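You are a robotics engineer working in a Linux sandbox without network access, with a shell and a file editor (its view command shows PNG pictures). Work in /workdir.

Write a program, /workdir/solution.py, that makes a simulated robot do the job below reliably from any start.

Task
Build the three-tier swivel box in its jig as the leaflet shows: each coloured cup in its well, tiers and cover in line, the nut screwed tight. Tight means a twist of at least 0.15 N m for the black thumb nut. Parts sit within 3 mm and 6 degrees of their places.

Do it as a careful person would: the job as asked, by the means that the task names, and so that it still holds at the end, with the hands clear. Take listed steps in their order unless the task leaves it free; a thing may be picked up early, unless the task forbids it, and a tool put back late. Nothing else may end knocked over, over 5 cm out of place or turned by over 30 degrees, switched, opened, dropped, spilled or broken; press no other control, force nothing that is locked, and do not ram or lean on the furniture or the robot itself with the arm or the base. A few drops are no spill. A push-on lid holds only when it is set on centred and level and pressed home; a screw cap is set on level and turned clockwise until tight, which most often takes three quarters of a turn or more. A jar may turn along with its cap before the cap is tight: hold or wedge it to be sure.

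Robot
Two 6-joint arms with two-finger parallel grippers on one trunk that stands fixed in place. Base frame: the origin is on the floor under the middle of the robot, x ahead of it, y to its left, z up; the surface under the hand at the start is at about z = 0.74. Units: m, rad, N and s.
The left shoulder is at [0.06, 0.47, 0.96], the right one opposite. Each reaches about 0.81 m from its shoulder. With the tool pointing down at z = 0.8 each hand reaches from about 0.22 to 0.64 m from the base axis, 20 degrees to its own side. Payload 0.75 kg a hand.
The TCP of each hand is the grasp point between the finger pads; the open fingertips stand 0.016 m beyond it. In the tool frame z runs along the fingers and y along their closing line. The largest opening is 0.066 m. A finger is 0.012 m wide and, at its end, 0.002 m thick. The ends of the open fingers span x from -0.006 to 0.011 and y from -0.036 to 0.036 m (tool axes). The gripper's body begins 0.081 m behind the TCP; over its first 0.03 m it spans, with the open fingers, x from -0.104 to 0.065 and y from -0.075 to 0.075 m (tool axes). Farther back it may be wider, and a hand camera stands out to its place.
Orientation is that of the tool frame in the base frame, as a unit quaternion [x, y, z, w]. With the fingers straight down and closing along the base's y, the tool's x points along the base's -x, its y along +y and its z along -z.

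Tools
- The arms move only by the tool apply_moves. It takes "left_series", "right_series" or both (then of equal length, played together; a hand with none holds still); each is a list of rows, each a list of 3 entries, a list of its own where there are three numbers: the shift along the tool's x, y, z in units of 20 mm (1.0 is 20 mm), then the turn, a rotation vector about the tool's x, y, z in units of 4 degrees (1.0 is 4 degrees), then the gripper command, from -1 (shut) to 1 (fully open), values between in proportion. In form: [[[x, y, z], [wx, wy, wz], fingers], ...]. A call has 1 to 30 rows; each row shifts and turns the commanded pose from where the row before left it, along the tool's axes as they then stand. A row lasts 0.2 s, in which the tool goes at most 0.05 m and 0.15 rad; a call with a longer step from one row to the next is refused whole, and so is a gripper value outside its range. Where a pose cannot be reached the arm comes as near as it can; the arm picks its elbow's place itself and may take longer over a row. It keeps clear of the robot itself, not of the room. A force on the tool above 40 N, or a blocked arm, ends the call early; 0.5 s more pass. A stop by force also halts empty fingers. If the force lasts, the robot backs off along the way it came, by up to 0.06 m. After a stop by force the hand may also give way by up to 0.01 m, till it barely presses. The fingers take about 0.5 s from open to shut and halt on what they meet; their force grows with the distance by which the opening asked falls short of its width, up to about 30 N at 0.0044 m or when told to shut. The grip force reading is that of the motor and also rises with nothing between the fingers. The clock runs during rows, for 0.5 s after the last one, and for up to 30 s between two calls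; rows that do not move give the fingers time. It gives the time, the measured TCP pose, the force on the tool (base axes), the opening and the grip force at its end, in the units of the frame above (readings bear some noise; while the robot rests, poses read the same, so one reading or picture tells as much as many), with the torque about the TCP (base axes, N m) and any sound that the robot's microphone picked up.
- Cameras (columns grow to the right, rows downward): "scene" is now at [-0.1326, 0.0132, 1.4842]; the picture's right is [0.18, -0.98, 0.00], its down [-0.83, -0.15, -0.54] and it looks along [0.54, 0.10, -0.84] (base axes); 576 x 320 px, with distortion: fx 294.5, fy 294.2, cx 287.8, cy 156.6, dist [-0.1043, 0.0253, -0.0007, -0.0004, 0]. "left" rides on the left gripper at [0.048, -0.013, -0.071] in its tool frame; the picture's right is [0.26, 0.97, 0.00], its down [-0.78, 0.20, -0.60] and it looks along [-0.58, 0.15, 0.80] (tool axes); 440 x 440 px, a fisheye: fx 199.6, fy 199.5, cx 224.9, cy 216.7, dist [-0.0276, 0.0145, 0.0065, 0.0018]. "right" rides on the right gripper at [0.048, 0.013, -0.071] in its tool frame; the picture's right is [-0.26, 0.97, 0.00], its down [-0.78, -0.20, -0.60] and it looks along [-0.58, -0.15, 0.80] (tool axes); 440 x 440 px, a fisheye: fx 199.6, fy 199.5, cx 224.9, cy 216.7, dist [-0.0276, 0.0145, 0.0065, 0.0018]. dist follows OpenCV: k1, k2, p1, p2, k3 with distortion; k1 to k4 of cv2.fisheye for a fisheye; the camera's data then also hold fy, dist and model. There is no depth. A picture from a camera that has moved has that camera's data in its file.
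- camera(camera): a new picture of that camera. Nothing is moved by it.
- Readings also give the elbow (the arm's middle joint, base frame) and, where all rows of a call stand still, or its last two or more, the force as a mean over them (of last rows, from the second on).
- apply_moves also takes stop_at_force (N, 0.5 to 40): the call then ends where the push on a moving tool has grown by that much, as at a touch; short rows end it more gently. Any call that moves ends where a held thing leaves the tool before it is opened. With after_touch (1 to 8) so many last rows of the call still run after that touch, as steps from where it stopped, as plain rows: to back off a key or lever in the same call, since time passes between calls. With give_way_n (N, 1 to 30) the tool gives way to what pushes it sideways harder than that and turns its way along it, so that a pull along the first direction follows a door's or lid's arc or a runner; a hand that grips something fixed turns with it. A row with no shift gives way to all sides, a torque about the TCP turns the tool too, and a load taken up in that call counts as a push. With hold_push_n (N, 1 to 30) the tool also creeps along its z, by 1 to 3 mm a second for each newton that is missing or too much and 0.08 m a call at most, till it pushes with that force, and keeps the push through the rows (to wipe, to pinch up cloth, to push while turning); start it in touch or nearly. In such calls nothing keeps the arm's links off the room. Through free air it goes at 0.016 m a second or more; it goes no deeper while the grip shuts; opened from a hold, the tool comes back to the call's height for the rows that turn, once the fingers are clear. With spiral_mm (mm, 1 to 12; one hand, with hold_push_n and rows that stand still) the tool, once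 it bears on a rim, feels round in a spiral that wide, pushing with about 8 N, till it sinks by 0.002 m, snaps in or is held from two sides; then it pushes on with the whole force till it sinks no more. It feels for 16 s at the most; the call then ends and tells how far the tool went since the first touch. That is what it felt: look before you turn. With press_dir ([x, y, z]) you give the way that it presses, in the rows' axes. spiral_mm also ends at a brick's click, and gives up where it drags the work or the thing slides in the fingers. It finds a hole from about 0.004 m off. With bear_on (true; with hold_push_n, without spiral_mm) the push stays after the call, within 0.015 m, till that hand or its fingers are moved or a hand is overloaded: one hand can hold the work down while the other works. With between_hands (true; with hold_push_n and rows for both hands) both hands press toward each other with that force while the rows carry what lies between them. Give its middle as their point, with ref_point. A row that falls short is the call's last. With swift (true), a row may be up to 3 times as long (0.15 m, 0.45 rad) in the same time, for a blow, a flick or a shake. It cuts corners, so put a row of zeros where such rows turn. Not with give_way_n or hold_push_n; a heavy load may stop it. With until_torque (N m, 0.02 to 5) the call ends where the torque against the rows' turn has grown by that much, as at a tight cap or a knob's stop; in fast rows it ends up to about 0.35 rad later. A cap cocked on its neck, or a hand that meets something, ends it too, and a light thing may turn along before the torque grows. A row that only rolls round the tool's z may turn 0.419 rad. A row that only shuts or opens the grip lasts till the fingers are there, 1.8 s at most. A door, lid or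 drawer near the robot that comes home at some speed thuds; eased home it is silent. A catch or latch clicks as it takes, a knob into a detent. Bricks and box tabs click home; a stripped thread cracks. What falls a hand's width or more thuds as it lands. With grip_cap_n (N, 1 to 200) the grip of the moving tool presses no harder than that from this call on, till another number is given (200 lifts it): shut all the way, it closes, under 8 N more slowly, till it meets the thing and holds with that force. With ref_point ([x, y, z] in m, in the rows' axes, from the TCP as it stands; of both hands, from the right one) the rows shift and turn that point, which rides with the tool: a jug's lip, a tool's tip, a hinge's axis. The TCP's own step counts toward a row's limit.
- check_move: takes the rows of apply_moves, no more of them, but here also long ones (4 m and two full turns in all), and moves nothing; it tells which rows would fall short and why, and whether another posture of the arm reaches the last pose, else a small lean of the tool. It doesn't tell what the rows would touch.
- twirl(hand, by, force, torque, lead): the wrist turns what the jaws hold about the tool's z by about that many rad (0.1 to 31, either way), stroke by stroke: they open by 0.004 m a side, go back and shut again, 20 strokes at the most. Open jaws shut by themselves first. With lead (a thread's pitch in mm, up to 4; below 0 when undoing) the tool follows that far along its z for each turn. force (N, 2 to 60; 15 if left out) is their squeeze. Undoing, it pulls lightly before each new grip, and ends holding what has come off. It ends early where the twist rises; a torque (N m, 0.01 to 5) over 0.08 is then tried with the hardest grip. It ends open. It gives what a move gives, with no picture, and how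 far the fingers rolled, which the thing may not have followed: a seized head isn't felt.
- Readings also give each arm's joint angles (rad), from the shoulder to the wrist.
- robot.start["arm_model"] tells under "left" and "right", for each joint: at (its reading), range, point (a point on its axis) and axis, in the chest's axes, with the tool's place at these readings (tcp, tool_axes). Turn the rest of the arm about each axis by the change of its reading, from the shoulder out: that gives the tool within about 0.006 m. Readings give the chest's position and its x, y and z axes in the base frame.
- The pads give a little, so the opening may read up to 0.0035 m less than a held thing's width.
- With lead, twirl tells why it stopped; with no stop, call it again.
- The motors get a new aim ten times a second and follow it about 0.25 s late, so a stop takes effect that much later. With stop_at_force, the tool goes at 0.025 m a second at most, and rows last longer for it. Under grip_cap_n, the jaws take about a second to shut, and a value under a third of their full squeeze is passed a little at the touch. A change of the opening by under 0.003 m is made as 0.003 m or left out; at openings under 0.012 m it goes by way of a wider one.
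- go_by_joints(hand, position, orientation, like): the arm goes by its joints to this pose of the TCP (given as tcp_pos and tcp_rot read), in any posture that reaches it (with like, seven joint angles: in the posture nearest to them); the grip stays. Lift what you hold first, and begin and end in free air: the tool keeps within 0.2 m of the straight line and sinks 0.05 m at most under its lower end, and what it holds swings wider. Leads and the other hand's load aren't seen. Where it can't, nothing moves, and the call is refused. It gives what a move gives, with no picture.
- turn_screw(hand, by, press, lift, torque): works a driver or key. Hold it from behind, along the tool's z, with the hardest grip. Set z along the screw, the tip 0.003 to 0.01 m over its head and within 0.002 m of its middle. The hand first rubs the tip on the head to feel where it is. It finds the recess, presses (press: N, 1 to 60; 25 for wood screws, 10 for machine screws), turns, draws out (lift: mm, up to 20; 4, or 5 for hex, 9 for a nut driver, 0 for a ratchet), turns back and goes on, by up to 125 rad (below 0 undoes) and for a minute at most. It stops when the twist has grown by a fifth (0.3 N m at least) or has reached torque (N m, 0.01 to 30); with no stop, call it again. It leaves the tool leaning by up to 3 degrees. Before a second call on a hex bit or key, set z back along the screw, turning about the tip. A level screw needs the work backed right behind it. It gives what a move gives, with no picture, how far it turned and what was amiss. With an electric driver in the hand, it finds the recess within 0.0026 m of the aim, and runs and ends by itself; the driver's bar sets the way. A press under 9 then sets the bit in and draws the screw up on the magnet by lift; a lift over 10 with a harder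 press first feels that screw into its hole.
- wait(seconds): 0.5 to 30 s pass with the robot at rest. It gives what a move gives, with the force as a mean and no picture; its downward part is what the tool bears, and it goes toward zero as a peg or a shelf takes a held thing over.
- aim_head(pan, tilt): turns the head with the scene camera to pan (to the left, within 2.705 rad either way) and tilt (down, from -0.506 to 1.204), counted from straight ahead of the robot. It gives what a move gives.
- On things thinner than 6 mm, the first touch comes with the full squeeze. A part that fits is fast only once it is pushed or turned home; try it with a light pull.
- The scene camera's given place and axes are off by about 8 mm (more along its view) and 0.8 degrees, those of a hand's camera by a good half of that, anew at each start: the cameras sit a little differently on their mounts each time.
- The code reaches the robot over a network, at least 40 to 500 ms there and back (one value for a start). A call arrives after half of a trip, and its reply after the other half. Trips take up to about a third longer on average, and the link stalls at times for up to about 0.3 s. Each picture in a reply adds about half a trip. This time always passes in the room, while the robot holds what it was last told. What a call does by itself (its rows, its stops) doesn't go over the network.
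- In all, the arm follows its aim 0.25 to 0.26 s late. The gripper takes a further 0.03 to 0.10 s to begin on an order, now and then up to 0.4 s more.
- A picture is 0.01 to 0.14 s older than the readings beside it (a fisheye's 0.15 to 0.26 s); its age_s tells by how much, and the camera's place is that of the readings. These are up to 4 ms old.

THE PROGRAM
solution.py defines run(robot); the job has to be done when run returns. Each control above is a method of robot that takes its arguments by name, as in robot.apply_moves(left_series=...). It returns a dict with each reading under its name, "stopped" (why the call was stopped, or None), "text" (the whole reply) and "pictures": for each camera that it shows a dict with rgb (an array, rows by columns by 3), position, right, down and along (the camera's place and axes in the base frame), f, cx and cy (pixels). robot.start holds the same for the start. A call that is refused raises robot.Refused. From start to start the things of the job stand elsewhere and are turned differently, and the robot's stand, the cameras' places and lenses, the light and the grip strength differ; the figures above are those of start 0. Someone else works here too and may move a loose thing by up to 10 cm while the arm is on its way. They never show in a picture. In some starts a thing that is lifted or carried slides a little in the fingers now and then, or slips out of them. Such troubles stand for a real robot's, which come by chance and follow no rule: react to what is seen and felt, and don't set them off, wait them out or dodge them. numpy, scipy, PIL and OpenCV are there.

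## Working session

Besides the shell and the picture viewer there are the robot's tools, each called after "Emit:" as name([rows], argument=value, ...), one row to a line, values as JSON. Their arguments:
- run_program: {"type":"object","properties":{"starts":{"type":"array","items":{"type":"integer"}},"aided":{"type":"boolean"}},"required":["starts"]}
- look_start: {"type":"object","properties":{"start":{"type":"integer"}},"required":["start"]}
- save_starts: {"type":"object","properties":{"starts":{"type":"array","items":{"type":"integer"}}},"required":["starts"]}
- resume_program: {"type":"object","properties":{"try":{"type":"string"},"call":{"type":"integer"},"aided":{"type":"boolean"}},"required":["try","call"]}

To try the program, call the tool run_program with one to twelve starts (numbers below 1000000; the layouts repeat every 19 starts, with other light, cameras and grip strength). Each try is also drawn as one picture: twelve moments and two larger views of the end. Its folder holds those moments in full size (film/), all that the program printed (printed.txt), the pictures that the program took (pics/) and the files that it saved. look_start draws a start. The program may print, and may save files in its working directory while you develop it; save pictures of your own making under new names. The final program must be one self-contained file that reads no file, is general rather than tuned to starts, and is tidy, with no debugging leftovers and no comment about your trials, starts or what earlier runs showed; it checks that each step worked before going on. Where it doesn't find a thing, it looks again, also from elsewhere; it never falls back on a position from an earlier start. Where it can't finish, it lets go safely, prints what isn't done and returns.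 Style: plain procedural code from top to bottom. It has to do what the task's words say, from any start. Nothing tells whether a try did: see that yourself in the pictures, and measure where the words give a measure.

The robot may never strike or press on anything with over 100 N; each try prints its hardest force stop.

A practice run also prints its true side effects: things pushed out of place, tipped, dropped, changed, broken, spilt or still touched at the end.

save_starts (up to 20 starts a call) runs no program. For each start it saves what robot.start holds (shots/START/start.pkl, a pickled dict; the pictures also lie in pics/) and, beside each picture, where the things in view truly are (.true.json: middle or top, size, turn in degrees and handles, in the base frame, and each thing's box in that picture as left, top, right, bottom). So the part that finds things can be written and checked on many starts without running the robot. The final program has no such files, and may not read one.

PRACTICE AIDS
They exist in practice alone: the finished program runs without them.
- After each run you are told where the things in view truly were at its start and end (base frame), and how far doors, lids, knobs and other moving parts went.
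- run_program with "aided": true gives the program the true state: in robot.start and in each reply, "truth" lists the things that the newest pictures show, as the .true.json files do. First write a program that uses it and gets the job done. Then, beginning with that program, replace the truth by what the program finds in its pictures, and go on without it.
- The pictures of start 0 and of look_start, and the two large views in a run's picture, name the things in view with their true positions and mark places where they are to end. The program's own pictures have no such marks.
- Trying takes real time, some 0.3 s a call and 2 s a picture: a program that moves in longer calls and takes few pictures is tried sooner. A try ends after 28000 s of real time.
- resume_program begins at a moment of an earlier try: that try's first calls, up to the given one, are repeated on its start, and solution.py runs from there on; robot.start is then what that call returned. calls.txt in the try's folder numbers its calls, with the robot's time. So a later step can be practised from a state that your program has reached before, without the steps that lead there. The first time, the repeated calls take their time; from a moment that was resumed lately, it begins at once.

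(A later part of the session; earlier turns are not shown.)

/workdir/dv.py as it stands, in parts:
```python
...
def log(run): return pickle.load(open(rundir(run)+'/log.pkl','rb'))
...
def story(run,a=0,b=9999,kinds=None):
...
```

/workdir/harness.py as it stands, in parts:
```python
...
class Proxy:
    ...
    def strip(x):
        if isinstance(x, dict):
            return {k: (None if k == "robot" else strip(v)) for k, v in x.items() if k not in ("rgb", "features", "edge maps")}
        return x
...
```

View /workdir/v/a.png

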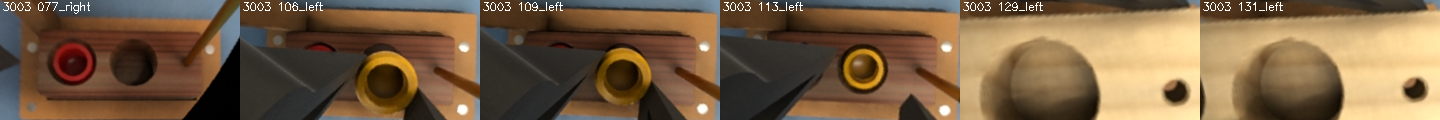

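Emit:
run_program(starts=[5000,5001,5002,5003,5004,5005,5006,5007,5008,5009], aided=true)

```text
start 5000: the program ran to its end; ended at 1066 s after 558 calls; force stops 0; side effects: none; picture: runs/055_start5000/film.png
truly, at the start (base frame, m): pale tier middle [0.426, 0.249, 0.751], turned -21.0 degrees; dark tier middle [0.537, -0.331, 0.751], turned 8.0 degrees; swivel cover middle [0.392, -0.318, 0.746], turned 44.0 degrees; little lacquered cup middle [0.396, 0.092, 0.748], turned -22.0 degrees; little lacquered cup middle [0.262, 0.144, 0.748], turned 31.0 degrees; little lacquered cup middle [0.541, 0.036, 0.748], turned 23.0 degrees; little lacquered cup middle [0.275, -0.083, 0.748], turned -30.0 degrees; little lacquered cup middle [0.287, 0.207, 0.748], turned 85.0 degrees; little lacquered cup middle [0.502, 0.16, 0.748], turned -6.0 degrees; brass collar middle [0.543, -0.067, 0.744], turned 136.0 degrees; black thumb nut middle [0.362, -0.172, 0.752], turned 104.0 degrees; bottom tier middle [0.45, -0.07, 0.793], turned -90.0 degrees; leaflet middle [0.688, -0.065, 0.873], turned -91.0 degrees
truly, at the end (base frame, m): pale tier middle [0.45, -0.069, 0.778], turned -90.0 degrees; dark tier middle [0.451, -0.069, 0.801], turned -90.0 degrees; swivel cover middle [0.451, -0.069, 0.819], turned -90.0 degrees; brass collar middle [0.45, -0.119, 0.829], turned -45.0 degrees; black thumb nut middle [0.45, -0.119, 0.845], turned 56.0 degrees; grooved post middle [0.5, -0.562, 0.797], turned -90.0 degrees; stepped roof middle [0.35, -0.69, 0.769], turned -90.0 degrees; grooved post middle [0.5, -0.628, 0.797], turned 0.0 degrees; grooved post middle [0.5, -0.692, 0.797], turned -90.0 degrees
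truly, parts that move: door lever turns from 0 (shut) to 40 (open) degrees: -0 at the start, -0 to -0 on the way, -0 at the end
The box is built and the nut is tight.
calls 558 t 1065.9 cpu 63 MB 297

start 5001: the program ran to its end; ended at 1274 s after 769 calls; force stops 0; side effects: none; picture: runs/055_start5001/film.png
truly, at the start (base frame, m): pale tier middle [0.518, 0.229, 0.751], turned -88.0 degrees; dark tier middle [0.632, -0.188, 0.751], turned -110.0 degrees; swivel cover middle [0.528, -0.234, 0.746], turned 100.0 degrees; little lacquered cup middle [0.461, -0.008, 0.748], turned 9.0 degrees; little lacquered cup middle [0.357, 0.113, 0.748], turned 172.0 degrees; little lacquered cup middle [0.722, 0.327, 0.748], turned 132.0 degrees; little lacquered cup middle [0.42, 0.24, 0.748], turned -52.0 degrees; little lacquered cup middle [0.436, 0.067, 0.748], turned -145.0 degrees; little lacquered cup middle [0.402, 0.185, 0.748], turned 93.0 degrees; black thumb nut middle [0.411, -0.173, 0.752], turned 179.0 degrees; bottom tier middle [0.55, 0.03, 0.793], turned -90.0 degrees
truly, at the end (base frame, m): pale tier middle [0.55, 0.031, 0.778], turned -90.0 degrees; dark tier middle [0.55, 0.031, 0.801], turned -90.0 degrees; swivel cover middle [0.55, 0.031, 0.819], turned -90.0 degrees; brass collar middle [0.55, -0.019, 0.829], turned 134.0 degrees; black thumb nut middle [0.55, -0.019, 0.845], turned 83.0 degrees; stepped roof middle [0.45, -0.59, 0.769], turned -90.0 degrees; grooved post middle [0.6, -0.462, 0.797], turned -90.0 degrees; grooved post middle [0.6, -0.527, 0.797], turned 0.0 degrees
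truly, parts that move: door lever turns from 0 (shut) to 40 (open) degrees: -0 at the start, -0 to -0 on the way, -0 at the end
The box is built and the nut is tight.
calls 769 t 1273.4 cpu 65 MB 298

start 5002: the program ran to its end; ended at 1043 s after 611 calls; force stops 0; side effects: none; picture: runs/055_start5002/film.png
truly, at the start (base frame, m): pale tier middle [0.578, 0.077, 0.751], turned -135.0 degrees; dark tier middle [0.681, -0.395, 0.751], turned -139.0 degrees; swivel cover middle [0.59, -0.273, 0.746], turned -9.0 degrees; little lacquered cup middle [0.622, 0.206, 0.748], turned 92.0 degrees; little lacquered cup middle [0.461, 0.089, 0.748], turned -151.0 degrees; little lacquered cup middle [0.471, -0.196, 0.748], turned 170.0 degrees; little lacquered cup middle [0.338, 0.174, 0.748], turned 15.0 degrees; little lacquered cup middle [0.35, -0.001, 0.748], turned 22.0 degrees; little lacquered cup middle [0.463, -0.121, 0.748], turned -53.0 degrees; brass collar middle [0.342, -0.178, 0.744], turned -167.0 degrees; black thumb nut middle [0.447, -0.306, 0.752], turned -179.0 degrees; bottom tier middle [0.55, -0.12, 0.793], turned -90.0 degrees
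truly, at the end (base frame, m): pale tier middle [0.55, -0.119, 0.778], turned -91.0 degrees; dark tier middle [0.55, -0.119, 0.801], turned -91.0 degrees; swivel cover middle [0.55, -0.119, 0.819], turned -91.0 degrees; little lacquered cup middle [0.551, -0.082, 0.756], turned 54.0 degrees; little lacquered cup middle [0.551, -0.128, 0.756], turned 121.0 degrees; little lacquered cup middle [0.552, -0.082, 0.779], turned 164.0 degrees; little lacquered cup middle [0.552, -0.082, 0.802], turned 8.0 degrees; little lacquered cup middle [0.551, -0.127, 0.802], turned -41.0 degrees; black thumb nut middle [0.55, -0.169, 0.845], turned 123.0 degrees
truly, parts that move: door lever turns from 0 (shut) to 40 (open) degrees: -0 at the start, -0 to -0 on the way, -0 at the end
The box is built and the nut is tight.
calls 611 t 1042.9 cpu 66 MB 296

start 5003: the program ran to its end; ended at 1172 s after 710 calls; force stops 0; side effects: none; picture: runs/055_start5003/film.png
truly, at the start (base frame, m): pale tier middle [0.494, 0.166, 0.751], turned -102.0 degrees; dark tier middle [0.419, -0.226, 0.751], turned -101.0 degrees; swivel cover middle [0.313, -0.102, 0.746], turned 77.0 degrees; little lacquered cup middle [0.397, 0.165, 0.748], turned 149.0 degrees; little lacquered cup middle [0.477, 0.277, 0.748], turned -168.0 degrees; little lacquered cup middle [0.574, 0.126, 0.748], turned -83.0 degrees; little lacquered cup middle [0.407, -0.079, 0.748], turned -175.0 degrees; little lacquered cup middle [0.306, 0.195, 0.748], turned 151.0 degrees; little lacquered cup middle [0.557, 0.282, 0.748], turned -91.0 degrees; black thumb nut middle [0.374, 0.063, 0.752], turned -20.0 degrees; bottom tier middle [0.5, -0.02, 0.793], turned -90.0 degrees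; leaflet middle [0.719, 0.058, 0.873], turned -92.0 degrees
truly, at the end (base frame, m): pale tier middle [0.5, -0.02, 0.778], turned -90.0 degrees; dark tier middle [0.5, -0.02, 0.801], turned -90.0 degrees; swivel cover middle [0.5, -0.02, 0.819], turned -90.0 degrees; little lacquered cup middle [0.5, 0.016, 0.802], turned -148.0 degrees; little lacquered cup middle [0.5, -0.03, 0.802], turned -86.0 degrees; brass collar middle [0.5, -0.07, 0.829], turned 43.0 degrees; black thumb nut middle [0.5, -0.07, 0.845], turned -90.0 degrees; stepped roof middle [0.4, -0.64, 0.769], turned -90.0 degrees; grooved post middle [0.55, -0.512, 0.797], turned -90.0 degrees; grooved post middle [0.55, -0.578, 0.797], turned 0.0 degrees
truly, parts that move: door lever turns from 0 (shut) to 40 (open) degrees: -0 at the start, -0 to -0 on the way, -0 at the end
The box is built and the nut is tight.
calls 710 t 1172.0 cpu 63 MB 297

start 5004: the program ran to its end; ended at 1040 s after 559 calls; force stops 0; side effects: none; picture: runs/055_start5004/film.png
truly, at the start (base frame, m): pale tier middle [0.532, 0.227, 0.751], turned -171.0 degrees; dark tier middle [0.437, -0.237, 0.751], turned 84.0 degrees; swivel cover middle [0.252, -0.276, 0.746], turned -153.0 degrees; little lacquered cup middle [0.28, 0.345, 0.748], turned 71.0 degrees; little lacquered cup middle [0.257, 0.15, 0.748], turned -167.0 degrees; little lacquered cup middle [0.48, -0.042, 0.748], turned -101.0 degrees; little lacquered cup middle [0.413, -0.138, 0.748], turned 95.0 degrees; little lacquered cup middle [0.31, -0.104, 0.748], turned 101.0 degrees; little lacquered cup middle [0.285, 0.059, 0.748], turned 53.0 degrees; brass collar middle [0.264, -0.054, 0.744], turned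 168.0 degrees; black thumb nut middle [0.28, -0.161, 0.752], turned 118.0 degrees; bottom tier middle [0.4, -0.02, 0.793], turned -90.0 degrees; leaflet middle [0.632, -0.082, 0.873], turned -92.0 degrees
truly, at the end (base frame, m): pale tier middle [0.4, -0.02, 0.778], turned -91.0 degrees; dark tier middle [0.4, -0.02, 0.801], turned -91.0 degrees; swivel cover middle [0.4, -0.02, 0.819], turned -91.0 degrees; brass collar middle [0.399, -0.07, 0.829], turned 110.0 degrees; black thumb nut middle [0.399, -0.07, 0.845], turned 67.0 degrees; grooved post middle [0.45, -0.512, 0.797], turned -90.0 degrees; grooved post middle [0.45, -0.578, 0.797], turned 0.0 degrees; stepped roof middle [0.3, -0.64, 0.769], turned -90.0 degrees; grooved post middle [0.45, -0.642, 0.797], turned -90.0 degrees; post holder middle [0.45, -0.61, 0.75], turned -90.0 degrees; grooved post middle [0.45, -0.707, 0.797], turned 180.0 degrees
truly, parts that move: door lever turns from 0 (shut) to 40 (open) degrees: -0 at the start, -0 to -0 on the way, -0 at the end
The box is built and the nut is tight.
calls 559 t 1040.1 cpu 65 MB 297

start 5005: the program ran to its end; ended at 1195 s after 623 calls; force stops 0; side effects: none; picture: runs/055_start5005/film.png
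truly, at the start (base frame, m): pale tier middle [0.564, 0.27, 0.751], turned -32.0 degrees; dark tier middle [0.573, -0.174, 0.751], turned 108.0 degrees; swivel cover middle [0.396, -0.34, 0.746], turned 64.0 degrees; little lacquered cup middle [0.389, 0.155, 0.748], turned 15.0 degrees; little lacquered cup middle [0.388, -0.057, 0.748], turned 6.0 degrees; little lacquered cup middle [0.441, -0.177, 0.748], turned -91.0 degrees; little lacquered cup middle [0.418, 0.084, 0.748], turned -173.0 degrees; little lacquered cup middle [0.408, 0.232, 0.748], turned -87.0 degrees; little lacquered cup middle [0.519, 0.129, 0.748], turned 106.0 degrees; black thumb nut middle [0.356, -0.159, 0.752], turned -3.0 degrees; bottom tier middle [0.5, -0.02, 0.793], turned -90.0 degrees
truly, at the end (base frame, m): pale tier middle [0.5, -0.02, 0.778], turned -91.0 degrees; dark tier middle [0.5, -0.02, 0.801], turned -91.0 degrees; swivel cover middle [0.5, -0.02, 0.819], turned -90.0 degrees; brass collar middle [0.499, -0.07, 0.829], turned 50.0 degrees; black thumb nut middle [0.5, -0.07, 0.845], turned -76.0 degrees; stepped roof middle [0.4, -0.64, 0.769], turned -90.0 degrees; grooved post middle [0.55, -0.512, 0.797], turned -90.0 degrees; grooved post middle [0.55, -0.578, 0.797], turned 0.0 degrees
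truly, parts that move: door lever turns from 0 (shut) to 40 (open) degrees: -0 at the start, -0 to -0 on the way, -0 at the end
The box is built and the nut is tight.
calls 623 t 1194.6 cpu 68 MB 297

start 5006: the program ran to its end; ended at 1204 s after 662 calls; force stops 0; side effects: none; picture: runs/055_start5006/film.png
truly, at the start (base frame, m): pale tier middle [0.379, 0.385, 0.751], turned 33.0 degrees; dark tier middle [0.548, -0.146, 0.751], turned 152.0 degrees; swivel cover middle [0.371, -0.163, 0.746], turned 150.0 degrees; little lacquered cup middle [0.387, 0.203, 0.748], turned 97.0 degrees; little lacquered cup middle [0.311, 0.004, 0.748], turned 159.0 degrees; little lacquered cup middle [0.587, 0.149, 0.748], turned -32.0 degrees; little lacquered cup middle [0.315, 0.134, 0.748], turned -161.0 degrees; little lacquered cup middle [0.59, 0.084, 0.748], turned -146.0 degrees; little lacquered cup middle [0.564, 0.229, 0.748], turned 75.0 degrees; brass collar middle [0.39, 0.065, 0.744], turned -85.0 degrees; black thumb nut middle [0.566, -0.27, 0.752], turned -72.0 degrees; bottom tier middle [0.5, 0.03, 0.793], turned -90.0 degrees
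truly, at the end (base frame, m): pale tier middle [0.5, 0.03, 0.778], turned -90.0 degrees; dark tier middle [0.5, 0.029, 0.801], turned -90.0 degrees; swivel cover middle [0.5, 0.029, 0.819], turned -90.0 degrees; brass collar middle [0.5, -0.021, 0.829], turned -110.0 degrees; black thumb nut middle [0.5, -0.02, 0.845], turned -84.0 degrees; stepped roof middle [0.4, -0.59, 0.769], turned -90.0 degrees; grooved post middle [0.55, -0.462, 0.797], turned -90.0 degrees; grooved post middle [0.55, -0.528, 0.797], turned 0.0 degrees; grooved post middle [0.55, -0.592, 0.797], turned -90.0 degrees
truly, parts that move: door lever turns from 0 (shut) to 40 (open) degrees: -0 at the start, -0 to -0 on the way, -0 at the end
The box is built and the nut is tight.
calls 662 t 1204.0 cpu 63 MB 297

start 5007: the program ran to its end; ended at 1014 s after 528 calls; force stops 0; side effects: none; picture: runs/055_start5007/film.png
truly, at the start (base frame, m): pale tier middle [0.432, 0.149, 0.751], turned -100.0 degrees; dark tier middle [0.552, -0.271, 0.751], turned -83.0 degrees; swivel cover middle [0.369, -0.322, 0.746], turned 91.0 degrees; little lacquered cup middle [0.351, 0.273, 0.748], turned 35.0 degrees; little lacquered cup middle [0.342, 0.135, 0.748], turned -106.0 degrees; little lacquered cup middle [0.377, 0.035, 0.748], turned 124.0 degrees; little lacquered cup middle [0.567, -0.136, 0.748], turned -52.0 degrees; little lacquered cup middle [0.579, 0.116, 0.748], turned 89.0 degrees; little lacquered cup middle [0.488, 0.3, 0.748], turned -118.0 degrees; brass collar middle [0.478, -0.229, 0.744], turned 84.0 degrees; black thumb nut middle [0.64, -0.312, 0.752], turned -177.0 degrees; bottom tier middle [0.5, -0.07, 0.793], turned -90.0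 degrees
truly, at the end (base frame, m): pale tier middle [0.5, -0.069, 0.778], turned -91.0 degrees; dark tier middle [0.5, -0.069, 0.801], turned -91.0 degrees; swivel cover middle [0.5, -0.069, 0.819], turned -91.0 degrees; little lacquered cup middle [0.501, -0.032, 0.802], turned 91.0 degrees; little lacquered cup middle [0.501, -0.078, 0.802], turned -82.0 degrees; brass collar middle [0.499, -0.12, 0.829], turned 64.0 degrees; black thumb nut middle [0.499, -0.12, 0.845], turned 158.0 degrees; grooved post middle [0.55, -0.562, 0.797], turned -90.0 degrees; stepped roof middle [0.4, -0.69, 0.769], turned -90.0 degrees
truly, parts that move: door lever turns from 0 (shut) to 40 (open) degrees: -0 at the start, -0 to -0 on the way, -0 at the end
The box is built and the nut is tight.
calls 528 t 1013.4 cpu 55 MB 296

start 5008: the program ran to its end; ended at 987 s after 593 calls; force stops 0; side effects: none; picture: runs/055_start5008/film.png
truly, at the start (base frame, m): pale tier middle [0.316, 0.007, 0.751], turned -5.0 degrees; dark tier middle [0.392, -0.141, 0.751], turned 60.0 degrees; swivel cover middle [0.42, -0.344, 0.746], turned 119.0 degrees; little lacquered cup middle [0.387, 0.262, 0.748], turned 27.0 degrees; little lacquered cup middle [0.427, 0.17, 0.748], turned -146.0 degrees; little lacquered cup middle [0.59, 0.257, 0.748], turned -97.0 degrees; little lacquered cup middle [0.528, 0.155, 0.748], turned 124.0 degrees; little lacquered cup middle [0.297, -0.13, 0.748], turned 140.0 degrees; little lacquered cup middle [0.277, 0.221, 0.748], turned -12.0 degrees; brass collar middle [0.476, -0.171, 0.744], turned -152.0 degrees; black thumb nut middle [0.515, -0.242, 0.752], turned 25.0 degrees; bottom tier middle [0.45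, 0.03, 0.793], turned -90.0 degrees; grooved post middle [0.5, -0.462, 0.797], turned -90.0 degrees; leaflet middle [0.693, -0.03, 0.873], turned -92.0 degrees; grooved post middle [0.5, -0.527, 0.797], turned 0.0 degrees
truly, at the end (base frame, m): pale tier middle [0.45, 0.03, 0.778], turned -91.0 degrees; dark tier middle [0.45, 0.03, 0.801], turned -91.0 degrees; swivel cover middle [0.45, 0.03, 0.819], turned -90.0 degrees; brass collar middle [0.45, -0.02, 0.829], turned 52.0 degrees; black thumb nut middle [0.45, -0.02, 0.845], turned 1.0 degrees; stepped roof middle [0.35, -0.59, 0.769], turned -90.0 degrees; grooved post middle [0.5, -0.462, 0.797], turned -90.0 degrees; grooved post middle [0.5, -0.527, 0.797], turned 0.0 degrees; grooved post middle [0.5, -0.592, 0.797], turned -90.0 degrees; post holder middle [0.5, -0.56, 0.75], turned -90.0 degrees; grooved post middle [0.5, -0.657, 0.797], turned -180.0 degrees
truly, parts that move: door lever turns from 0 (shut) to 40 (open) degrees: -0 at the start, -0 to -0 on the way, -0 at the end
The box is built and the nut is tight.
calls 593 t 987.4 cpu 57 MB 297

start 5009: the program ran to its end; ended at 1188 s after 720 calls; force stops 0; side effects: none; picture: runs/055_start5009/film.png
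truly, at the start (base frame, m): pale tier middle [0.562, 0.158, 0.751], turned -142.0 degrees; dark tier middle [0.414, -0.105, 0.751], turned 2.0 degrees; swivel cover middle [0.59, -0.267, 0.746], turned 1.0 degrees; little lacquered cup middle [0.393, -0.006, 0.748], turned 64.0 degrees; little lacquered cup middle [0.348, 0.209, 0.748], turned -102.0 degrees; little lacquered cup middle [0.681, 0.257, 0.748], turned 67.0 degrees; little lacquered cup middle [0.639, -0.076, 0.748], turned -129.0 degrees; little lacquered cup middle [0.477, 0.353, 0.748], turned 21.0 degrees; little lacquered cup middle [0.556, 0.334, 0.748], turned -91.0 degrees; brass collar middle [0.437, -0.176, 0.744], turned -147.0 degrees; black thumb nut middle [0.367, 0.083, 0.752], turned 112.0 degrees; bottom tier middle [0.55, -0.02, 0.793], turned -90.0 degrees
truly, at the end (base frame, m): pale tier middle [0.55, -0.019, 0.778], turned -91.0 degrees; dark tier middle [0.55, -0.02, 0.801], turned -91.0 degrees; swivel cover middle [0.55, -0.02, 0.819], turned -90.0 degrees; brass collar middle [0.549, -0.07, 0.829], turned -115.0 degrees; black thumb nut middle [0.549, -0.07, 0.845], turned 32.0 degrees; stepped roof middle [0.45, -0.64, 0.769], turned -90.0 degrees; grooved post middle [0.6, -0.512, 0.797], turned -90.0 degrees
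truly, parts that move: door lever turns from 0 (shut) to 40 (open) degrees: -0 at the start, -0 to -0 on the way, -0 at the end
The box is built and the nut is tight.
calls 720 t 1188.4 cpu 61 MB 297
```

```bash
cd /workdir && cat t28.py | head -40 && python - <<'E'
from dv import *
import re
for s in range(5000,5010):
    run=f'055_start{s}'
    says=[(e['n'],e['what'].strip()) for e in log(run) if e['kind']=='say']
    print(s,[f'{n}:{w[:44]}' for n,w in says if re.match(r'LOST|SLID|COCKED|STUCK|PUTBACK|BLOCKED|WEDGED|ASTRAY|drag|missing \[.+\]',w)], 'dips',sum(w.startswith('dip') for n,w in says))
E
```

```text
from dv import *
rows=[]
for r in sorted(sum((glob.glob('runs/%s*'%a) for a in sys.argv[1:]),[])):
    r=r[5:]
    if not os.path.exists('runs/'+r+'/log.pkl'): continue
    L=log(r)
    s=[e['n'] for e in L if e['kind']=='snap' and e['tag']=='fasten']
    if not s: continue
    c=cams(L); y=lambda n:[x for x in truth_at(r,n,'nut')]
    first=[y(n) for n in c if n>=s[0] and y(n)][0][0]; last=[y(n) for n in c if y(n)][-1][0]
    hand=[e['what'].split()[1] for e in L if e['kind']=='say' and 'screw' in e['what']][-1]; h={'l':'left','r':'right'}[hand]
    g=max(e['reply'].get(h+'_grip_force',0) for e in L if e['kind']=='call' and e['n']>s[0])
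    tw=[float(e['what']) for e in L if e['kind']=='say' and e['what'][0] in '0-' and e['n']>s[0]]
    rows.append((g,r.split("start")[1],(first[2]-last[2])%360,first[1][2],last[1][2],np.mean(tw[:18]),sorted(tw)[-3:],[e['what'].strip() for e in L if e['kind']=='say' and 'screw' in e['what']][-1]))
for x in sorted(rows): print('g%.0f %s past %.0f z %.4f %.4f base %.2f top %s %s'%x)
5000 [] dips 7
5001 [] dips 8
5002 ['338:SLID[1.6,0.1,-0.9][0.0,2.5,-0.0]'] dips 10
5003 ['50:SLID[0.6,1.2,-5.1][0.1,0.2,0.0]'] dips 8
5004 [] dips 8
5005 ['85:drag left [0.1,-0.8,-0.6] [-15.6,88.6,0.0]'] dips 7
5006 [] dips 8
5007 [] dips 6
5008 [] dips 7
5009 ['363:SLID[1.3,0.2,-1.2][0.1,2.5,0.0]'] dips 11
```

```bash
cd /workdir && python t28.py 055 054; python -c "
from dv import *
for s in (5003,5005,5009): story(f'055_start{s}',0,420)
" | cut -c1-420
```

```text
g23 5006 past 46 z 0.8510 0.8450 base -0.03 top [0.18, 0.2, 0.22] screw r t30 105
g25 3004 past 49 z 0.8510 0.8450 base -0.00 top [0.21, 0.22, 0.24] screw r t30 105
g26 5008 past 52 z 0.8510 0.8450 base 0.02 top [0.29, 0.3, 0.31] screw r t18 125
g26 5004 past 44 z 0.8510 0.8450 base 0.07 top [0.28, 0.29, 0.31] screw r t0 240
g27 5007 past 44 z 0.8510 0.8450 base 0.07 top [0.29, 0.33, 0.33] screw r t0 240
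g28 5001 past 58 z 0.8510 0.8450 base -0.05 top [0.27, 0.29, 0.3] screw r t36 80
g28 5009 past 54 z 0.8510 0.8450 base 0.03 top [0.29, 0.3, 0.31] screw r t30 100
g30 5002 past 52 z 0.8510 0.8450 base 0.02 top [0.31, 0.33, 0.34] screw r t12 170
g30 5000 past 44 z 0.8510 0.8450 base 0.06 top [0.28, 0.33, 0.34] screw r t0 240
g34 5003 past 54 z 0.8510 0.8450 base 0.03 top [0.35, 0.36, 0.36] screw r t18 135
g34 3006 past 58 z 0.8510 0.8450 base -0.04 top [0.31, 0.31, 0.37] screw r t36 80
g34 5005 past 57 z 0.8510 0.8450 base -0.02 top [0.35, 0.36, 0.42] screw r t18 135
 missing []
38 red cup l  t-24 c1.4: p0.85/1.1,-1.2 p0.82/0.4,-0.9 p0.74/0.4,1.0 G[-0.4,0.8,2.0] SLID[0.6,1.2,-5.1][0.1,0.2,0.0] L@56[-0.1,0.4,9.9] D[-0.5,-0.7,-1.2] home0.81[-0.1,-0.0,1.5]
60 yellow cup l  t30 c1.9: p0.85/0.6,1.1 p0.78/1.2,0.8 p0.81/0.3,0.5 G[-0.9,0.8,-1.0] L@78[0.0,-0.3,10.9] D[-1.1,0.7,-0.6] home0.88[-1.1,-0.8,1.0]
82 pale tier l STAGE t0 c0.5: p0.83/1.3,1.1 p0.75/0.2,-0.1 p0.73/0.4,0.3 G[-1.4,2.4,-0.9]
99 pale tier r  t18 c1.5: p0.87/5.4,0.6 p0.85/0.2,-0.0 p0.85/0.2,0.1 G[-1.6,-1.5,-0.2] L@119[-0.2,-0.1,5.8] dip4.1/[0.1,0.0,-3.8] dip4.8/[-1.2,0.6,-4.7] dip8.8/[-0.3,0.5,-9.0] D[4.0,2.1,58.7] D[2.6,0.6,49.4] D[2.2,0.9,41.0] D[3.1,1.3,33.5] D[1.0,1.1,21.7] D[1.1,1.9,11.0] D[1.3,1.6,-0.0] seat0.84[-0.4,0.1,0.3],3.4
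135 green cup l  t24 c1.1: p0.87/2.1,-0.1 p0.85/0.5,0.3 p0.85/0.6,0.8 G[-1.3,1.4,-1.3] p0.85/0.7,0.2 L@153[-0.3,0.4,9.8] D[2.8,-0.8,0.7] home0.88[0.1,-0.8,0.5]
157 orange cup r  t18 c1.1: p0.88/0.2,0.7 p0.87/0.4,0.2 p0.85/0.4,-0.2 G[-0.8,-0.5,-1.6] p0.77/0.4,-0.4 L@177[0.4,0.4,9.5] D[-1.9,-1.8,0.5] home0.88[-0.0,0.9,0.7]
181 dark tier r  t18 c1.6: p0.85/0.5,-0.4 p0.82/0.3,0.5 p0.83/0.1,-0.2 G[-1.6,-0.6,0.7] L@202[-0.0,-0.4,-1.2] dip8.0/[0.8,-3.7,-7.9] D[-1.2,0.2,35.8] D[-0.8,0.2,27.6] D[-0.3,0.3,18.2] D[-0.5,0.1,9.3] D[-0.3,0.2,1.1] D[0.3,0.3,0.3] D[0.8,-0.0,-0.6] seat0.79[0.4,-0.2,-0.8],3.4
216 blue cup l  t18 c1.1: p0.85/2.9,-0.2 p0.86/0.5,0.9 p0.85/1.0,0.5 G[-0.6,1.0,-0.8] p0.59/1.3,-0.9 L@232[-0.6,-0.0,11.0] D[-1.6,-1.4,-0.4] home0.86[0.5,-1.8,1.3]
236 purple cup l  t30 c1.8: p0.85/1.5,0.6 p0.83/0.5,1.1 p0.83/0.5,0.6 G[-0.9,-0.7,0.1] p0.71/0.6,-0.3 L@252[0.1,0.3,11.1] D[0.2,1.4,1.2] home0.88[-0.8,-1.3,0.6]
256 cover r  t18 c2.9: p0.89/0.6,-0.2 p0.88/0.2,-0.2 p0.87/0.3,-0.0 G[-0.1,-0.6,0.1] L@276[-0.0,0.4,2.2] dip7.9/[2.0,-3.2,-8.0] D[0.1,0.0,11.5] D[-0.2,-0.2,5.0] D[-1.7,-0.5,1.0] D[-1.7,-0.6,0.8] D[-1.0,-0.7,0.4] D[0.4,-0.5,-0.1] seat0.89[1.3,-0.9,0.1],3.4
290 collar r  t30 c5.7: p0.73/0.9,0.0 p0.78/0.2,-0.2 p0.77/0.6,-0.1 G[-2.2,0.2,-0.7] L@310[-0.4,-0.1,0.6] dip3.4/[0.6,-0.3,-3.2] dip8.2/[0.6,-0.4,-8.2] D[0.6,-0.5,0.2] seat0.78[0.6,-0.6,1.3],93.4
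318 nut r  t18 c1.0: p0.85/1.3,-0.5 p0.86/0.7,-0.4 p0.83/0.3,0.2 G[-1.2,-0.7,0.1] L@337[-0.1,-0.4,-0.6] dip2.9/[-0.4,0.7,-3.2] seat0.80[0.5,0.6,1.9],133.2 
screw r t18 135 | 0.0 G[-0.6,0.3,-1.7] 0.07 0.01 -0.04 | 0.4 G[0.3,-0.7,0.6] 0.04 0.08 0.05 | 0.7 G[-0.5,-0.2,-6.9] G[-1.2,-0.3,-5.8] G[0.8,0.4,-7.7] | 0.7 G[0.4,0.7,-6.2] G[0.2,0.4,-5.8] G[0.3,0.4,-6.3] | 0.7 G[0.1,0.4,-7.4] G[-0.1,-0.3,-6.2] G[0.9,-0.3,-6.0] | 0.7 G[-0.7,0.0,-9.6]
 missing []
38 red cup l  t-24 c1.6: p0.86/0.5,-1.4 p0.82/0.3,-0.6 p0.72/0.5,1.5 G[0.6,1.2,-4.5] L@59[-1.3,2.0,8.9] D[1.5,1.0,-0.2] home0.73[-1.1,0.1,1.2]
63 yellow cup l  t30 c2.0: p0.80/1.9,-0.7 p0.80/0.5,-0.2 p0.79/0.1,0.6 G[2.4,-0.8,-1.8] L@81[-0.4,0.2,10.2] D[1.1,1.7,-0.3] home0.82[-0.9,0.4,0.8] 
drag left [0.1,-0.8,-0.6] [-15.6,88.6,0.0] p0.00/0.0,0.0 D[1.3,-0.0,-0.2] p0.00/0.0,0.0 D[2.2,-0.3,4.8] D[0.4,-2.3,5.9]
95 pale tier l STAGE t0 c0.2: p0.81/0.2,-0.6 p0.78/0.3,-0.3 p0.75/0.1,0.1 G[1.2,0.3,2.1]
110 pale tier r  t18 c1.3: p0.88/4.4,-1.1 p0.86/0.1,0.0 p0.84/0.3,0.2 G[0.3,1.1,-1.9] L@132[1.0,-1.2,-1.6] dip8.1/[-0.1,-0.7,-8.0] D[-0.3,-0.9,53.9] D[-0.5,-1.3,40.4] D[1.3,0.1,29.9] D[-1.1,-1.4,15.0] D[-0.4,-1.2,1.8] D[0.5,-0.0,0.3] seat0.83[-0.6,0.6,0.6],3.3
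144 green cup r  t24 c1.5: p0.87/1.6,-1.1 p0.87/0.4,-0.0 p0.86/0.3,0.3 G[1.0,0.5,1.3] p0.77/0.5,0.1 L@160[0.3,-0.0,9.9] D[1.0,0.8,1.9] home0.89[-0.6,0.1,0.3]
164 orange cup r  t30 c1.8: p0.84/1.6,-0.3 p0.79/0.6,-0.8 p0.78/0.6,-0.4 G[-0.0,0.2,0.6] p0.79/0.3,0.4 L@181[0.1,-0.4,9.4] D[0.5,-0.7,1.2] home0.79[-0.2,-0.6,0.3]
185 dark tier r STAGE t15 c2.7: p0.79/0.9,-0.2 p0.74/0.1,-0.2 p0.75/0.1,0.3 G[1.0,1.7,2.2]
200 dark tier r  t18 c1.6: p0.84/4.2,-1.9 p0.81/0.3,0.2 p0.77/0.3,0.2 G[0.7,1.4,-1.7] L@219[-0.1,0.2,1.0] dip9.7/[-1.6,-0.2,-9.6] D[-0.0,0.5,29.3] D[0.3,0.7,16.3] D[0.2,0.6,4.2] D[0.5,0.6,-0.7] seat0.75[-2.0,0.5,-0.4],3.5
228 blue cup l  t24 c1.3: p0.82/2.7,-0.8 p0.87/1.0,-0.3 p0.86/0.5,0.1 G[2.1,-0.4,-1.2] p0.72/0.4,0.6 L@245[0.1,-0.6,11.3] D[0.2,-0.7,0.7] home0.78[0.1,-0.8,1.0]
249 purple cup l  t30 c1.8: p0.81/2.0,-1.1 p0.79/0.3,0.0 p0.79/0.3,0.1 G[1.1,-1.0,-0.9] p0.70/1.1,-1.0 L@264[-0.6,0.4,11.6] D[1.0,-0.8,0.7] home0.83[0.8,0.6,1.1]
268 cover r  t18 c1.9: p0.89/0.7,-0.5 p0.87/0.5,-0.0 p0.86/0.3,-0.1 G[-0.8,1.3,1.6] L@288[0.3,0.1,1.1] dip2.2/[-1.6,0.8,-2.2] dip9.2/[-1.3,0.7,-9.0] D[-0.3,-1.1,6.9] D[0.2,-0.1,0.0] seat0.85[-0.3,0.3,1.5],3.4
297 collar l STAGE t18 c0.9: p0.73/0.4,-0.1 p0.76/0.2,0.0 p0.82/0.3,0.0 G[1.3,-0.4,1.9]
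313 collar r  t-24 c3.5: p0.86/2.1,0.0 p0.88/0.2,0.2 p0.84/0.2,0.0 G[1.1,0.9,-0.0] L@336[-0.4,0.5,0.2] dip7.9/[-1.4,-0.2,-7.5] D[0.6,1.1,1.0] D[0.9,1.3,0.9] seat0.82[-1.1,-1.0,-0.6],13.4
344 nut r  t12 c0.7: p0.83/0.9,-0.6 p0.83/0.8,-0.4 p0.79/0.1,0.0 G[-0.0,0.1,0.8] L@359[0.0,0.4,1.8] dip1.4/[-2.5,0.6,-1.6] dip4.5/[-1.7,2.2,-4.2] seat0.83[-1.5,1.2,-1.0],133.3 
screw r t18 135 | 0.0 G[0.6,1.5,-3.9] 0.01 -0.09 -0.01 | 0.4 G[-1.4,-0.2,-0.1] -0.03 -0.03 -0.04 | 0.7 G[-0.4,-0.0,-0.3] -0.06 -0.04 -0.06 | 1.1 G[-0.0,-0.1,0.4] 0.06 -0.04 -0.01 | 1.5 G[0.3,0.2,-0.5] -0.04 0.09 -0.02 | 1.9 G[-0.0,0.7,0.3] -0.04 0.01 -0.07
 missing []
38 red cup l  t36 c2.5: p0.88/1.3,-0.7 p0.88/0.3,0.3 p0.82/0.1,0.4 G[0.6,-0.8,-0.8] L@55[0.3,0.6,9.6] D[0.8,0.7,0.5] home0.88[0.6,0.3,1.1]
59 yellow cup l  t36 c3.8: p0.86/0.9,-0.2 p0.84/0.6,0.3 p0.84/0.7,0.6 G[1.8,-2.1,-0.4] L@79[-0.2,-1.2,8.6] D[0.5,-0.3,3.7] D[2.5,-0.9,1.8] home0.90[0.9,0.3,1.1]
84 orange cup r STAGE t48 c8.1: p0.82/0.3,-0.6 p0.81/1.5,-0.2 p0.71/0.2,0.4 G[1.0,0.6,-1.5]
103 pale tier l STAGE t15 c1.6: p0.85/0.7,0.4 p0.80/0.0,0.2 p0.79/0.3,-0.4 G[0.6,0.5,1.3]
120 pale tier r  t36 c6.7: p0.87/1.4,0.7 p0.84/0.0,-0.2 p0.80/0.5,0.0 G[0.5,-0.2,-1.0] L@143[1.3,-1.2,1.3] dip1.3/[-0.5,1.2,-1.4] dip0.9/[-1.2,1.7,-1.5] L@154[0.2,-0.1,-0.7] dip8.8/[0.6,-0.5,-8.9] D[-1.6,-1.6,50.9] D[-1.5,-1.3,36.8] D[-3.0,-1.4,21.8] D[-0.9,-0.8,7.8] D[-0.7,-0.3,-0.1] seat0.84[0.1,-0.1,0.5],3.3
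164 green cup l  t30 c1.7: p0.88/0.9,-0.5 p0.87/0.5,0.2 p0.86/0.3,0.2 G[0.2,-0.8,-0.6] p0.81/1.0,-0.0 L@182[0.3,0.7,10.6] D[0.9,-0.8,0.4] home0.90[0.4,-0.4,0.6]
186 orange cup r  t36 c2.9: p0.78/6.1,-0.2 p0.75/0.4,-0.4 p0.79/0.3,0.4 G[-0.6,0.8,-2.1] p0.71/0.5,0.2 L@207[0.5,0.4,12.5] D[0.7,1.7,0.0] home0.84[0.3,0.1,0.7]
211 dark tier r STAGE t0 c0.3: p0.79/0.2,-0.5 p0.72/0.4,-0.3 p0.70/0.1,0.2 G[-0.4,-0.4,0.3]
226 dark tier r  t42 c4.0: p0.83/1.7,-1.1 p0.82/0.6,0.0 p0.78/0.1,0.2 G[0.1,0.8,1.9] L@247[-0.3,0.2,1.3] dip7.1/[-0.4,-0.9,-7.3] D[-0.4,-0.6,35.0] D[0.0,-0.9,23.9] D[-1.0,-0.5,9.9] D[0.4,0.0,0.2] seat0.79[-1.1,0.7,-0.4],3.2
256 blue cup l  t30 c2.0: p0.87/1.9,0.1 p0.88/0.2,0.3 p0.86/0.1,0.2 G[1.3,-0.6,1.7] p0.73/0.7,0.0 L@272[-0.3,0.1,10.4] D[-1.0,1.1,-0.4] home0.88[-0.8,0.1,1.0]
276 purple cup l  t36 c3.0: p0.87/1.6,-0.3 p0.88/0.1,0.5 p0.87/0.1,0.3 G[1.4,-0.1,1.8] p0.71/0.5,-0.6 L@291[-0.5,-0.0,10.1] D[2.1,-1.3,3.0] D[2.7,-1.9,2.6] home0.90[1.6,0.8,1.0]
296 cover r STAGE t0 c0.6: p0.81/0.8,-0.6 p0.87/0.3,-0.4 p0.89/0.4,-0.2 G[-0.8,0.6,0.6]
313 cover r  t42 c3.9: p0.87/2.8,0.0 p0.87/0.2,-0.4 p0.87/0.5,0.1 G[-0.5,0.6,1.2] L@332[-0.3,-0.3,1.8] dip11.3/[0.5,-0.4,-11.6] D[-1.7,-1.1,1.7] D[-0.6,-0.2,-0.2] seat0.85[0.0,0.0,0.9],3.4
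340 collar r  t24 c5.9: p0.77/1.4,-0.1 p0.75/0.3,0.1 p0.82/0.1,0.0 G[-0.4,-0.1,1.6] L@359[0.3,-0.0,1.7] dip0.8/[-3.0,1.3,-0.9] SLID[1.3,0.2,-1.2][0.1,2.5,0.0] dip3.7/[-2.9,3.7,-3.7] dip3.7/[-2.5,3.4,-4.2] L@372[-0.2,0.0,2.7] dip2.5/[-1.2,2.3,-2.7] dip8.8/[-0.7,2.0,-8.7] D[1.8,0.3,0.3] seat0.75[0.6,0.0,0.1],123.8
380 nut r  t24 c1.9: p0.83/0.9,-0.7 p0.85/1.0,-0.1 p0.81/0.5,-0.0 G[-0.7,0.4,0.8] L@400[-0.0,1.3,2.4] dip4.5/[-1.0,1.7,-4.3] seat0.78[-0.5,2.1,-1.1],123.7 
screw r t30 100 | 0.0 G[-0.1,-0.3,-3.4] 0.19 0.07 | 0.3 G[-0.2,0.5,-1.1]
```

```bash
cd /workdir && cat src/p4_move.py; python -c "
from dv import *
story('055_start5003',340,900)
" | cut -c1-2500; cat t41.py
```

```text
# ---------------------------------------------------------------- moving

FULL_OPENING = 0.066
TOUCH_FORCE, BEARING_FORCE = 9, 15


def sag(hand, q):
    """How far each joint hangs beyond its command under the arm's own weight."""
    upper, fore = np.sin(q[1] + UPPER_BEND), np.sin(q[1] + q[2])
    tip = forward(hand, q * [0, 1, 1, 1, 1, 1])[0][0, 2]
    return np.array([0, 12 * upper + 16 * fore + 2 * tip, 5 * fore + tip, 0, 4 * tip, 0]) / 1000


def friction(hand, q):
    """How far each joint trails its command while it moves."""
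    return np.array([2.5, 7.5 + 550 * sag(hand, q)[1], 7, 2.5, 3.5, 3]) / 1000


def note_readings(arm, reply):
    """Keep the joint angles (sharpened by the finer reading of the tool's place), the opening, the upward
    force, and the twist about the upright that the last joint's torque stands for."""
    hand = arm["hand"]
    q = np.delete(reply[hand + "_joint angles"], 2)
    pose, screws = forward(hand, q)
    slopes = screws[:3] + np.cross(screws[3:].T, pose[:3, 3]).T
    rest = reply[hand + "_tcp_pos"] - pose[:3, 3]
    arm["q"] = q + slopes.T @ np.linalg.solve(slopes @ slopes.T + 0.04 * np.eye(3), rest)
    arm["opening"] = reply[hand + "_gripper_width"]
    arm["borne"] = reply[hand + "_wrist_force"][2]
    arm["twist"] = reply[hand + "_ft_torque"] @ pose[:3, 2] / pose[2, 2]


def resting_command(arm):
    """The commanded pose under which the arm hangs where it is."""
    return forward(arm["hand"], arm["q"] - sag(arm["hand"], arm["q"]))[0]


def new_arm(robot, hand):
    arm = {"robot": robot, "hand": hand, "grip": 1.0, "way": np.zeros(6), "held": None, "parked": False,
           "errors": np.zeros(15), "sightings": [], "finger fits": []}
    note_readings(arm, robot.start)
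    arm["command"] = resting_command(arm)
    arm["given mount"] = inv(forward(hand, arm["q"])[0]) @ given_pose(robot.start["pictures"][hand])
    return arm


def between(arm, start, end, step=0.03, swing=0.11):
    """Poses from start to end. The wrist goes straight and the hand turns the way its last joint allows."""
    wrists = [at(pose, (0, 0, -WRIST_TO_TCP)) for pose in (start, end)]
    bearings = [np.arctan2(*(wrist - shoulder(arm["hand"]))[1::-1]) for wrist in wrists]
    headings = [bearing + wrap(yaw_of(pose) - bearing) for bearing, pose in zip(bearings, (start, end))]
    leans = [turn(2, -heading) @ frame(rotation=pose[:3, :3]) for heading, pose in zip(headings, (start, end))]
    change, swivel = gap(*leans), headings[1] - headings[0]
    distance = max(np.linalg.norm(wrists[1] - wrists[0]), np.linalg.norm(end[:3, 3] - start[:3, 3]))
    count = int(max(1, np.ceil(distance / step), np.ceil(np.hypot(swivel, np.linalg.norm(change)) / swing)))
    return [frame(wrists[0] + share * (wrists[1] - wrists[0])) @ turn(2, headings[0] + share * swivel) @ leans[0]
            @ nudge(share * change) @ shift(z=WRIST_TO_TCP) for share in np.arange(1, count + 1) / count]


def rows_to(command, goal, grip):
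    """Rows of apply_moves that lead from one commanded pose to the next, with the pose after each."""
    step = gap(command, goal)
    count = int(max(1, np.ceil(np.linalg.norm(step[:3]) / 0.048), np.ceil(np.linalg.norm(step[3:]) / 0.145)))
    poses = [command @ nudge(step * k / count) for k in range(count + 1)]
    steps = [gap(a, b) for a, b in zip(poses, poses[1:])]
    return [([list(s[:3] / 0.02), list(s[3:] / (4 * DEG)), grip], pose) for s, pose in zip(steps, poses[1:])]


def send(arm, rows, **options):
    """Run rows and take note of the readings; gives the reply."""
    reply = arm["robot"].apply_moves(**{arm["hand"] + "_series": rows}, **options)
    note_readings(arm, reply)
    if "commanded pose is now the measured" in reply["text"]:
        arm["command"] = resting_command(arm)
    return reply


def follow(arm, poses, rest=0, slack=0.0012, free=True, **options):
    """Lead the tool through true poses. Each joint is commanded ahead by what friction and weight hold it back.

    Where a move through free air ends tells what the command really is. Gives why it stopped, if it did.
    """
    hand, start = arm["hand"], arm["q"]
    lead = inverse(hand, arm["command"]) - start + sag(hand, start)
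    rows, command, before, way = [], arm["command"], start, np.zeros(6)
    for pose in poses:
        q = joints_for(arm, pose)
        moving = np.abs(q - before) > slack / len(poses)
        way = np.where(moving, np.sign(q - before), way)
        lead = np.where(moving, way * friction(hand, q), lead)
        aim = np.clip(q - sag(hand, q) + lead, JOINT_LOW - 0.1, JOINT_HIGH + 0.02)
        rows += rows_to(command, forward(hand, aim)[0], arm["grip"])
        command, before = rows[-1][1], q
    rows += rows_to(command, command, arm["grip"]) * rest
    arm["way"] = np.where(way, way, arm["way"])
    for first in range(0, len(rows), 30):
        arm["command"] = rows[first:first + 30][-1][1]
        reply = send(arm, [row for row, _ in rows[first:first + 30]], **options)
        if reply["stopped"]:
            return reply["stopped"]
    if free:
        aim, band = inverse(hand, arm["command"]), friction(hand, arm["q"])
        lag = arm["q"] - aim - sag(hand, arm["q"])
        error = np.where((arm["q"] - start) * way > 0.002, lag + way * band, lag - lag.clip(-band, band))
        arm["command"] = forward(hand, aim + error.clip(-0.03, 0.03))[0]
    return None


def go_by_joints(arm, q):
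    pose = forward(arm["hand"], q)[0]
    note_readings(arm, arm["robot"].go_by_joints(
        hand=arm["hand"], position=list(pose[:3, 3]), orientation=list(Rotation.from_matrix(pose[:3, :3]).as_quat()),
        like=list(np.insert(q, 2, 0))))
    arm["command"] = resting_command(arm)


def move(arm, goal, step=0.03, **options):
    return follow(arm, between(arm, tool(arm), goal, step), **options)


def miss(arm, goal, point=np.eye(4)):
    """How far a point that rides with the tool is from where the goal would put it."""
    return (tool(arm) @ point)[:3, 3] - (goal @ point)[:3, 3]


def settle(arm, goal, within, point=np.eye(4), tries=6):
    """Bring the point that near sideways. The shoulder and elbow have much play, so they are never turned back.

    A hand that comes to bear on something eases off and stays there.
    """
    weights = 1 / np.r_[0.2 * MM, 0.2 * MM, 2 * MM, np.full(3, 0.4 * DEG)]
    for _ in range(tries):
        pose = tool(arm)
        wanted = np.r_[-miss(arm, goal, point), pose[:3, :3] @ gap(pose, goal)[3:]]
        near = np.hypot(*wanted[:2]) < within and wanted[2] > -2.5 * within and np.linalg.norm(wanted[3:]) < 1.2 * DEG
        if near or arm["borne"] > BEARING_FORCE:
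            break
        screws = forward(arm["hand"], arm["q"] + arm["errors"][:6])[1]
        slopes = adjoint(frame(arm["errors"][6:9] - (pose @ point)[:3, 3])) @ screws * weights[:, None]
        stiffness = np.full(6, 1 / 0.02 ** 2)
        for _ in range(3):
            step = np.linalg.solve(slopes.T @ slopes + np.diag(stiffness), slopes.T @ (weights * wanted))
            stiffness[1:3] = np.where(step * arm["way"] < 0, 1e12, stiffness)[1:3]
        follow(arm, [tool_at(arm, arm["q"] + step)], rest=1, slack=0.0005)
    if arm["borne"] > BEARING_FORCE:
        say("BEARING%.0f" % arm["borne"])  # dbg
        move(arm, shift(z=0.002) @ tool(arm), rest=1)
    return np.hypot(*miss(arm, goal, point)[:2]) < within


def set_fingers(arm, opening, **options):
    arm["grip"] = float(np.clip(2 * opening / FULL_OPENING - 1, -1, 1))
    send(arm, [[[0, 0, 0], [0, 0, 0], arm["grip"]]], **options)


 seat0.80[0.5,0.6,1.9],133.2 
screw r t18 135 | 0.0 G[-0.6,0.3,-1.7] 0.07 0.01 -0.04 | 0.4 G[0.3,-0.7,0.6] 0.04 0.08 0.05 | 0.7 G[-0.5,-0.2,-6.9] G[-1.2,-0.3,-5.8] G[0.8,0.4,-7.7] | 0.7 G[0.4,0.7,-6.2] G[0.2,0.4,-5.8] G[0.3,0.4,-6.3] | 0.7 G[0.1,0.4,-7.4] G[-0.1,-0.3,-6.2] G[0.9,-0.3,-6.0] | 0.7 G[-0.7,0.0,-9.6] G[-0.0,-0.0,-5.7] G[0.2,-0.6,-7.6] seat0.81[-1.0,0.4,-0.4],89.9 
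screw r t18 135 | 1.2 G[-1.1,-0.2,-6.7] G[-0.3,-0.5,-9.1] G[1.0,-1.2,-5.3] | 1.2 G[-1.1,-1.1,-9.0] G[-0.1,-0.2,-9.8] G[-0.1,0.6,-7.8] | 1.2 G[1.7,-0.5,-6.6] G[-0.8,-0.6,-6.2] G[0.6,-0.0,-4.9] 0.04 0.03 0.12 | 1.5 G[-0.3,-0.3,0.3] -0.00 -0.02 -0.01 | 1.9 G[0.6,-0.4,-0.6] 0.01 0.01 0.01 | 2.3 G[0.2,0.2,-0.5] 0.05 0.06 0.05 | 2.7 G[-0.2,0.4,-0.3] -0.02 0.09 0.10 | 3.0 G[0.1,0.3,-2.6] 0.01 -0.00 -0.01 | 3.4 G[-0.8,-0.5,-0.5] -0.06 -0.01 -0.02 | 3.8 G[-0.2,0.3,-2.3] -0.02 0.08 0.08 | 4.2 G[0.2,-0.8,-0.3] -0.05 0.03 0.02 | 4.5 G[-0.0,-0.1,-2.8] -0.00 -0.04 0.02 | 4.9 G[-0.3,0.1,-1.4] -0.02 -0.05 -0.00 | 5.3 G[0.6,-0.3,-0.4] 0.02 0.06 -0.01 seat0.80[-0.3,1.7,-0.8],89.9 D[-3.7,0.4,-1.9] D[-3.5,-0.4,-3.8] D[-3.3,2.0,-1.2] line0.87[-0.0,-0.3,0.3],-0.7 line0.90[-0.1,0.2,0.1],-0.8 line0.81[-0.2,-0.1,-0.4],-0.8 
screw r t18 135 | 5.5 G[-0.2,0.1,-4.3] 0.02 0.01 0.02 0.01 0.01 0.05 0.04 0.09 0.09 | 5.9 G[0.4,0.0,0.5] 0.06 0.05 0.04 0.04 -0.03 -0.01 0.03 -0.01 0.01 | 6.3 G[0.4,0.3,-0.5] 0.12 0.09 0.09 0.15 0.10 0.27 | 6.5 G[0.5,0.2,-0.3] 0.32 | 6.6 G[0.4,-0.1,-0.6] 0.32 | 6.6 G[-0.3,-0.1,-1.1] 0.36 | 6.7 G[-0.3,-0.2,-1.8] 0.33 | 6.7 G[-0.9,1.1,3.1] 0.35 | 6.7 G[-1.1,-0.8,-2.7] 0.36 | 6.8 G[0.3,0.0,-0.9] 0.35 seat0.82[-0.5,0.2,0.1],89.9 line0.87[0.4,-0.2,0.3],-0.3 line0.90[0.4,0.4,-0.0],-0.4 line0.80[0.3,0.2,-0.5],-0.4
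from dv import *
L=log(sys.argv[1]); lo,hi=int(sys.argv[2]),int(sys.argv[3]); hand=sys.argv[4] if len(sys.argv)>4 else 'left'
for e in L:
    n=e.get('n',-1)
    if not lo<=n<=hi: continue
    if e['kind']=='say': print('   say',e['what'])
    if e['kind']=='call' and e['name']!='camera':
        r=e['reply']; a=e['args']; rows=a.get(hand+'_series') or []
        print(n,e['name'][:5],len(rows),{k:v for k,v in a.items() if 'series' not in k},'pos',np.round(r[hand+'_tcp_pos'],4),'F',np.round(r[hand+'_wrist_force'],1),'w',r[hand+'_gripper_width'],'q',np.round(np.delete(r[hand+'_joint angles'],2),2))
        if r['stopped']: print('      STOP',r['stopped'], [np.round(x[0],2).tolist()+np.round(x[1],2).tolist() for x in rows[:3]])
```

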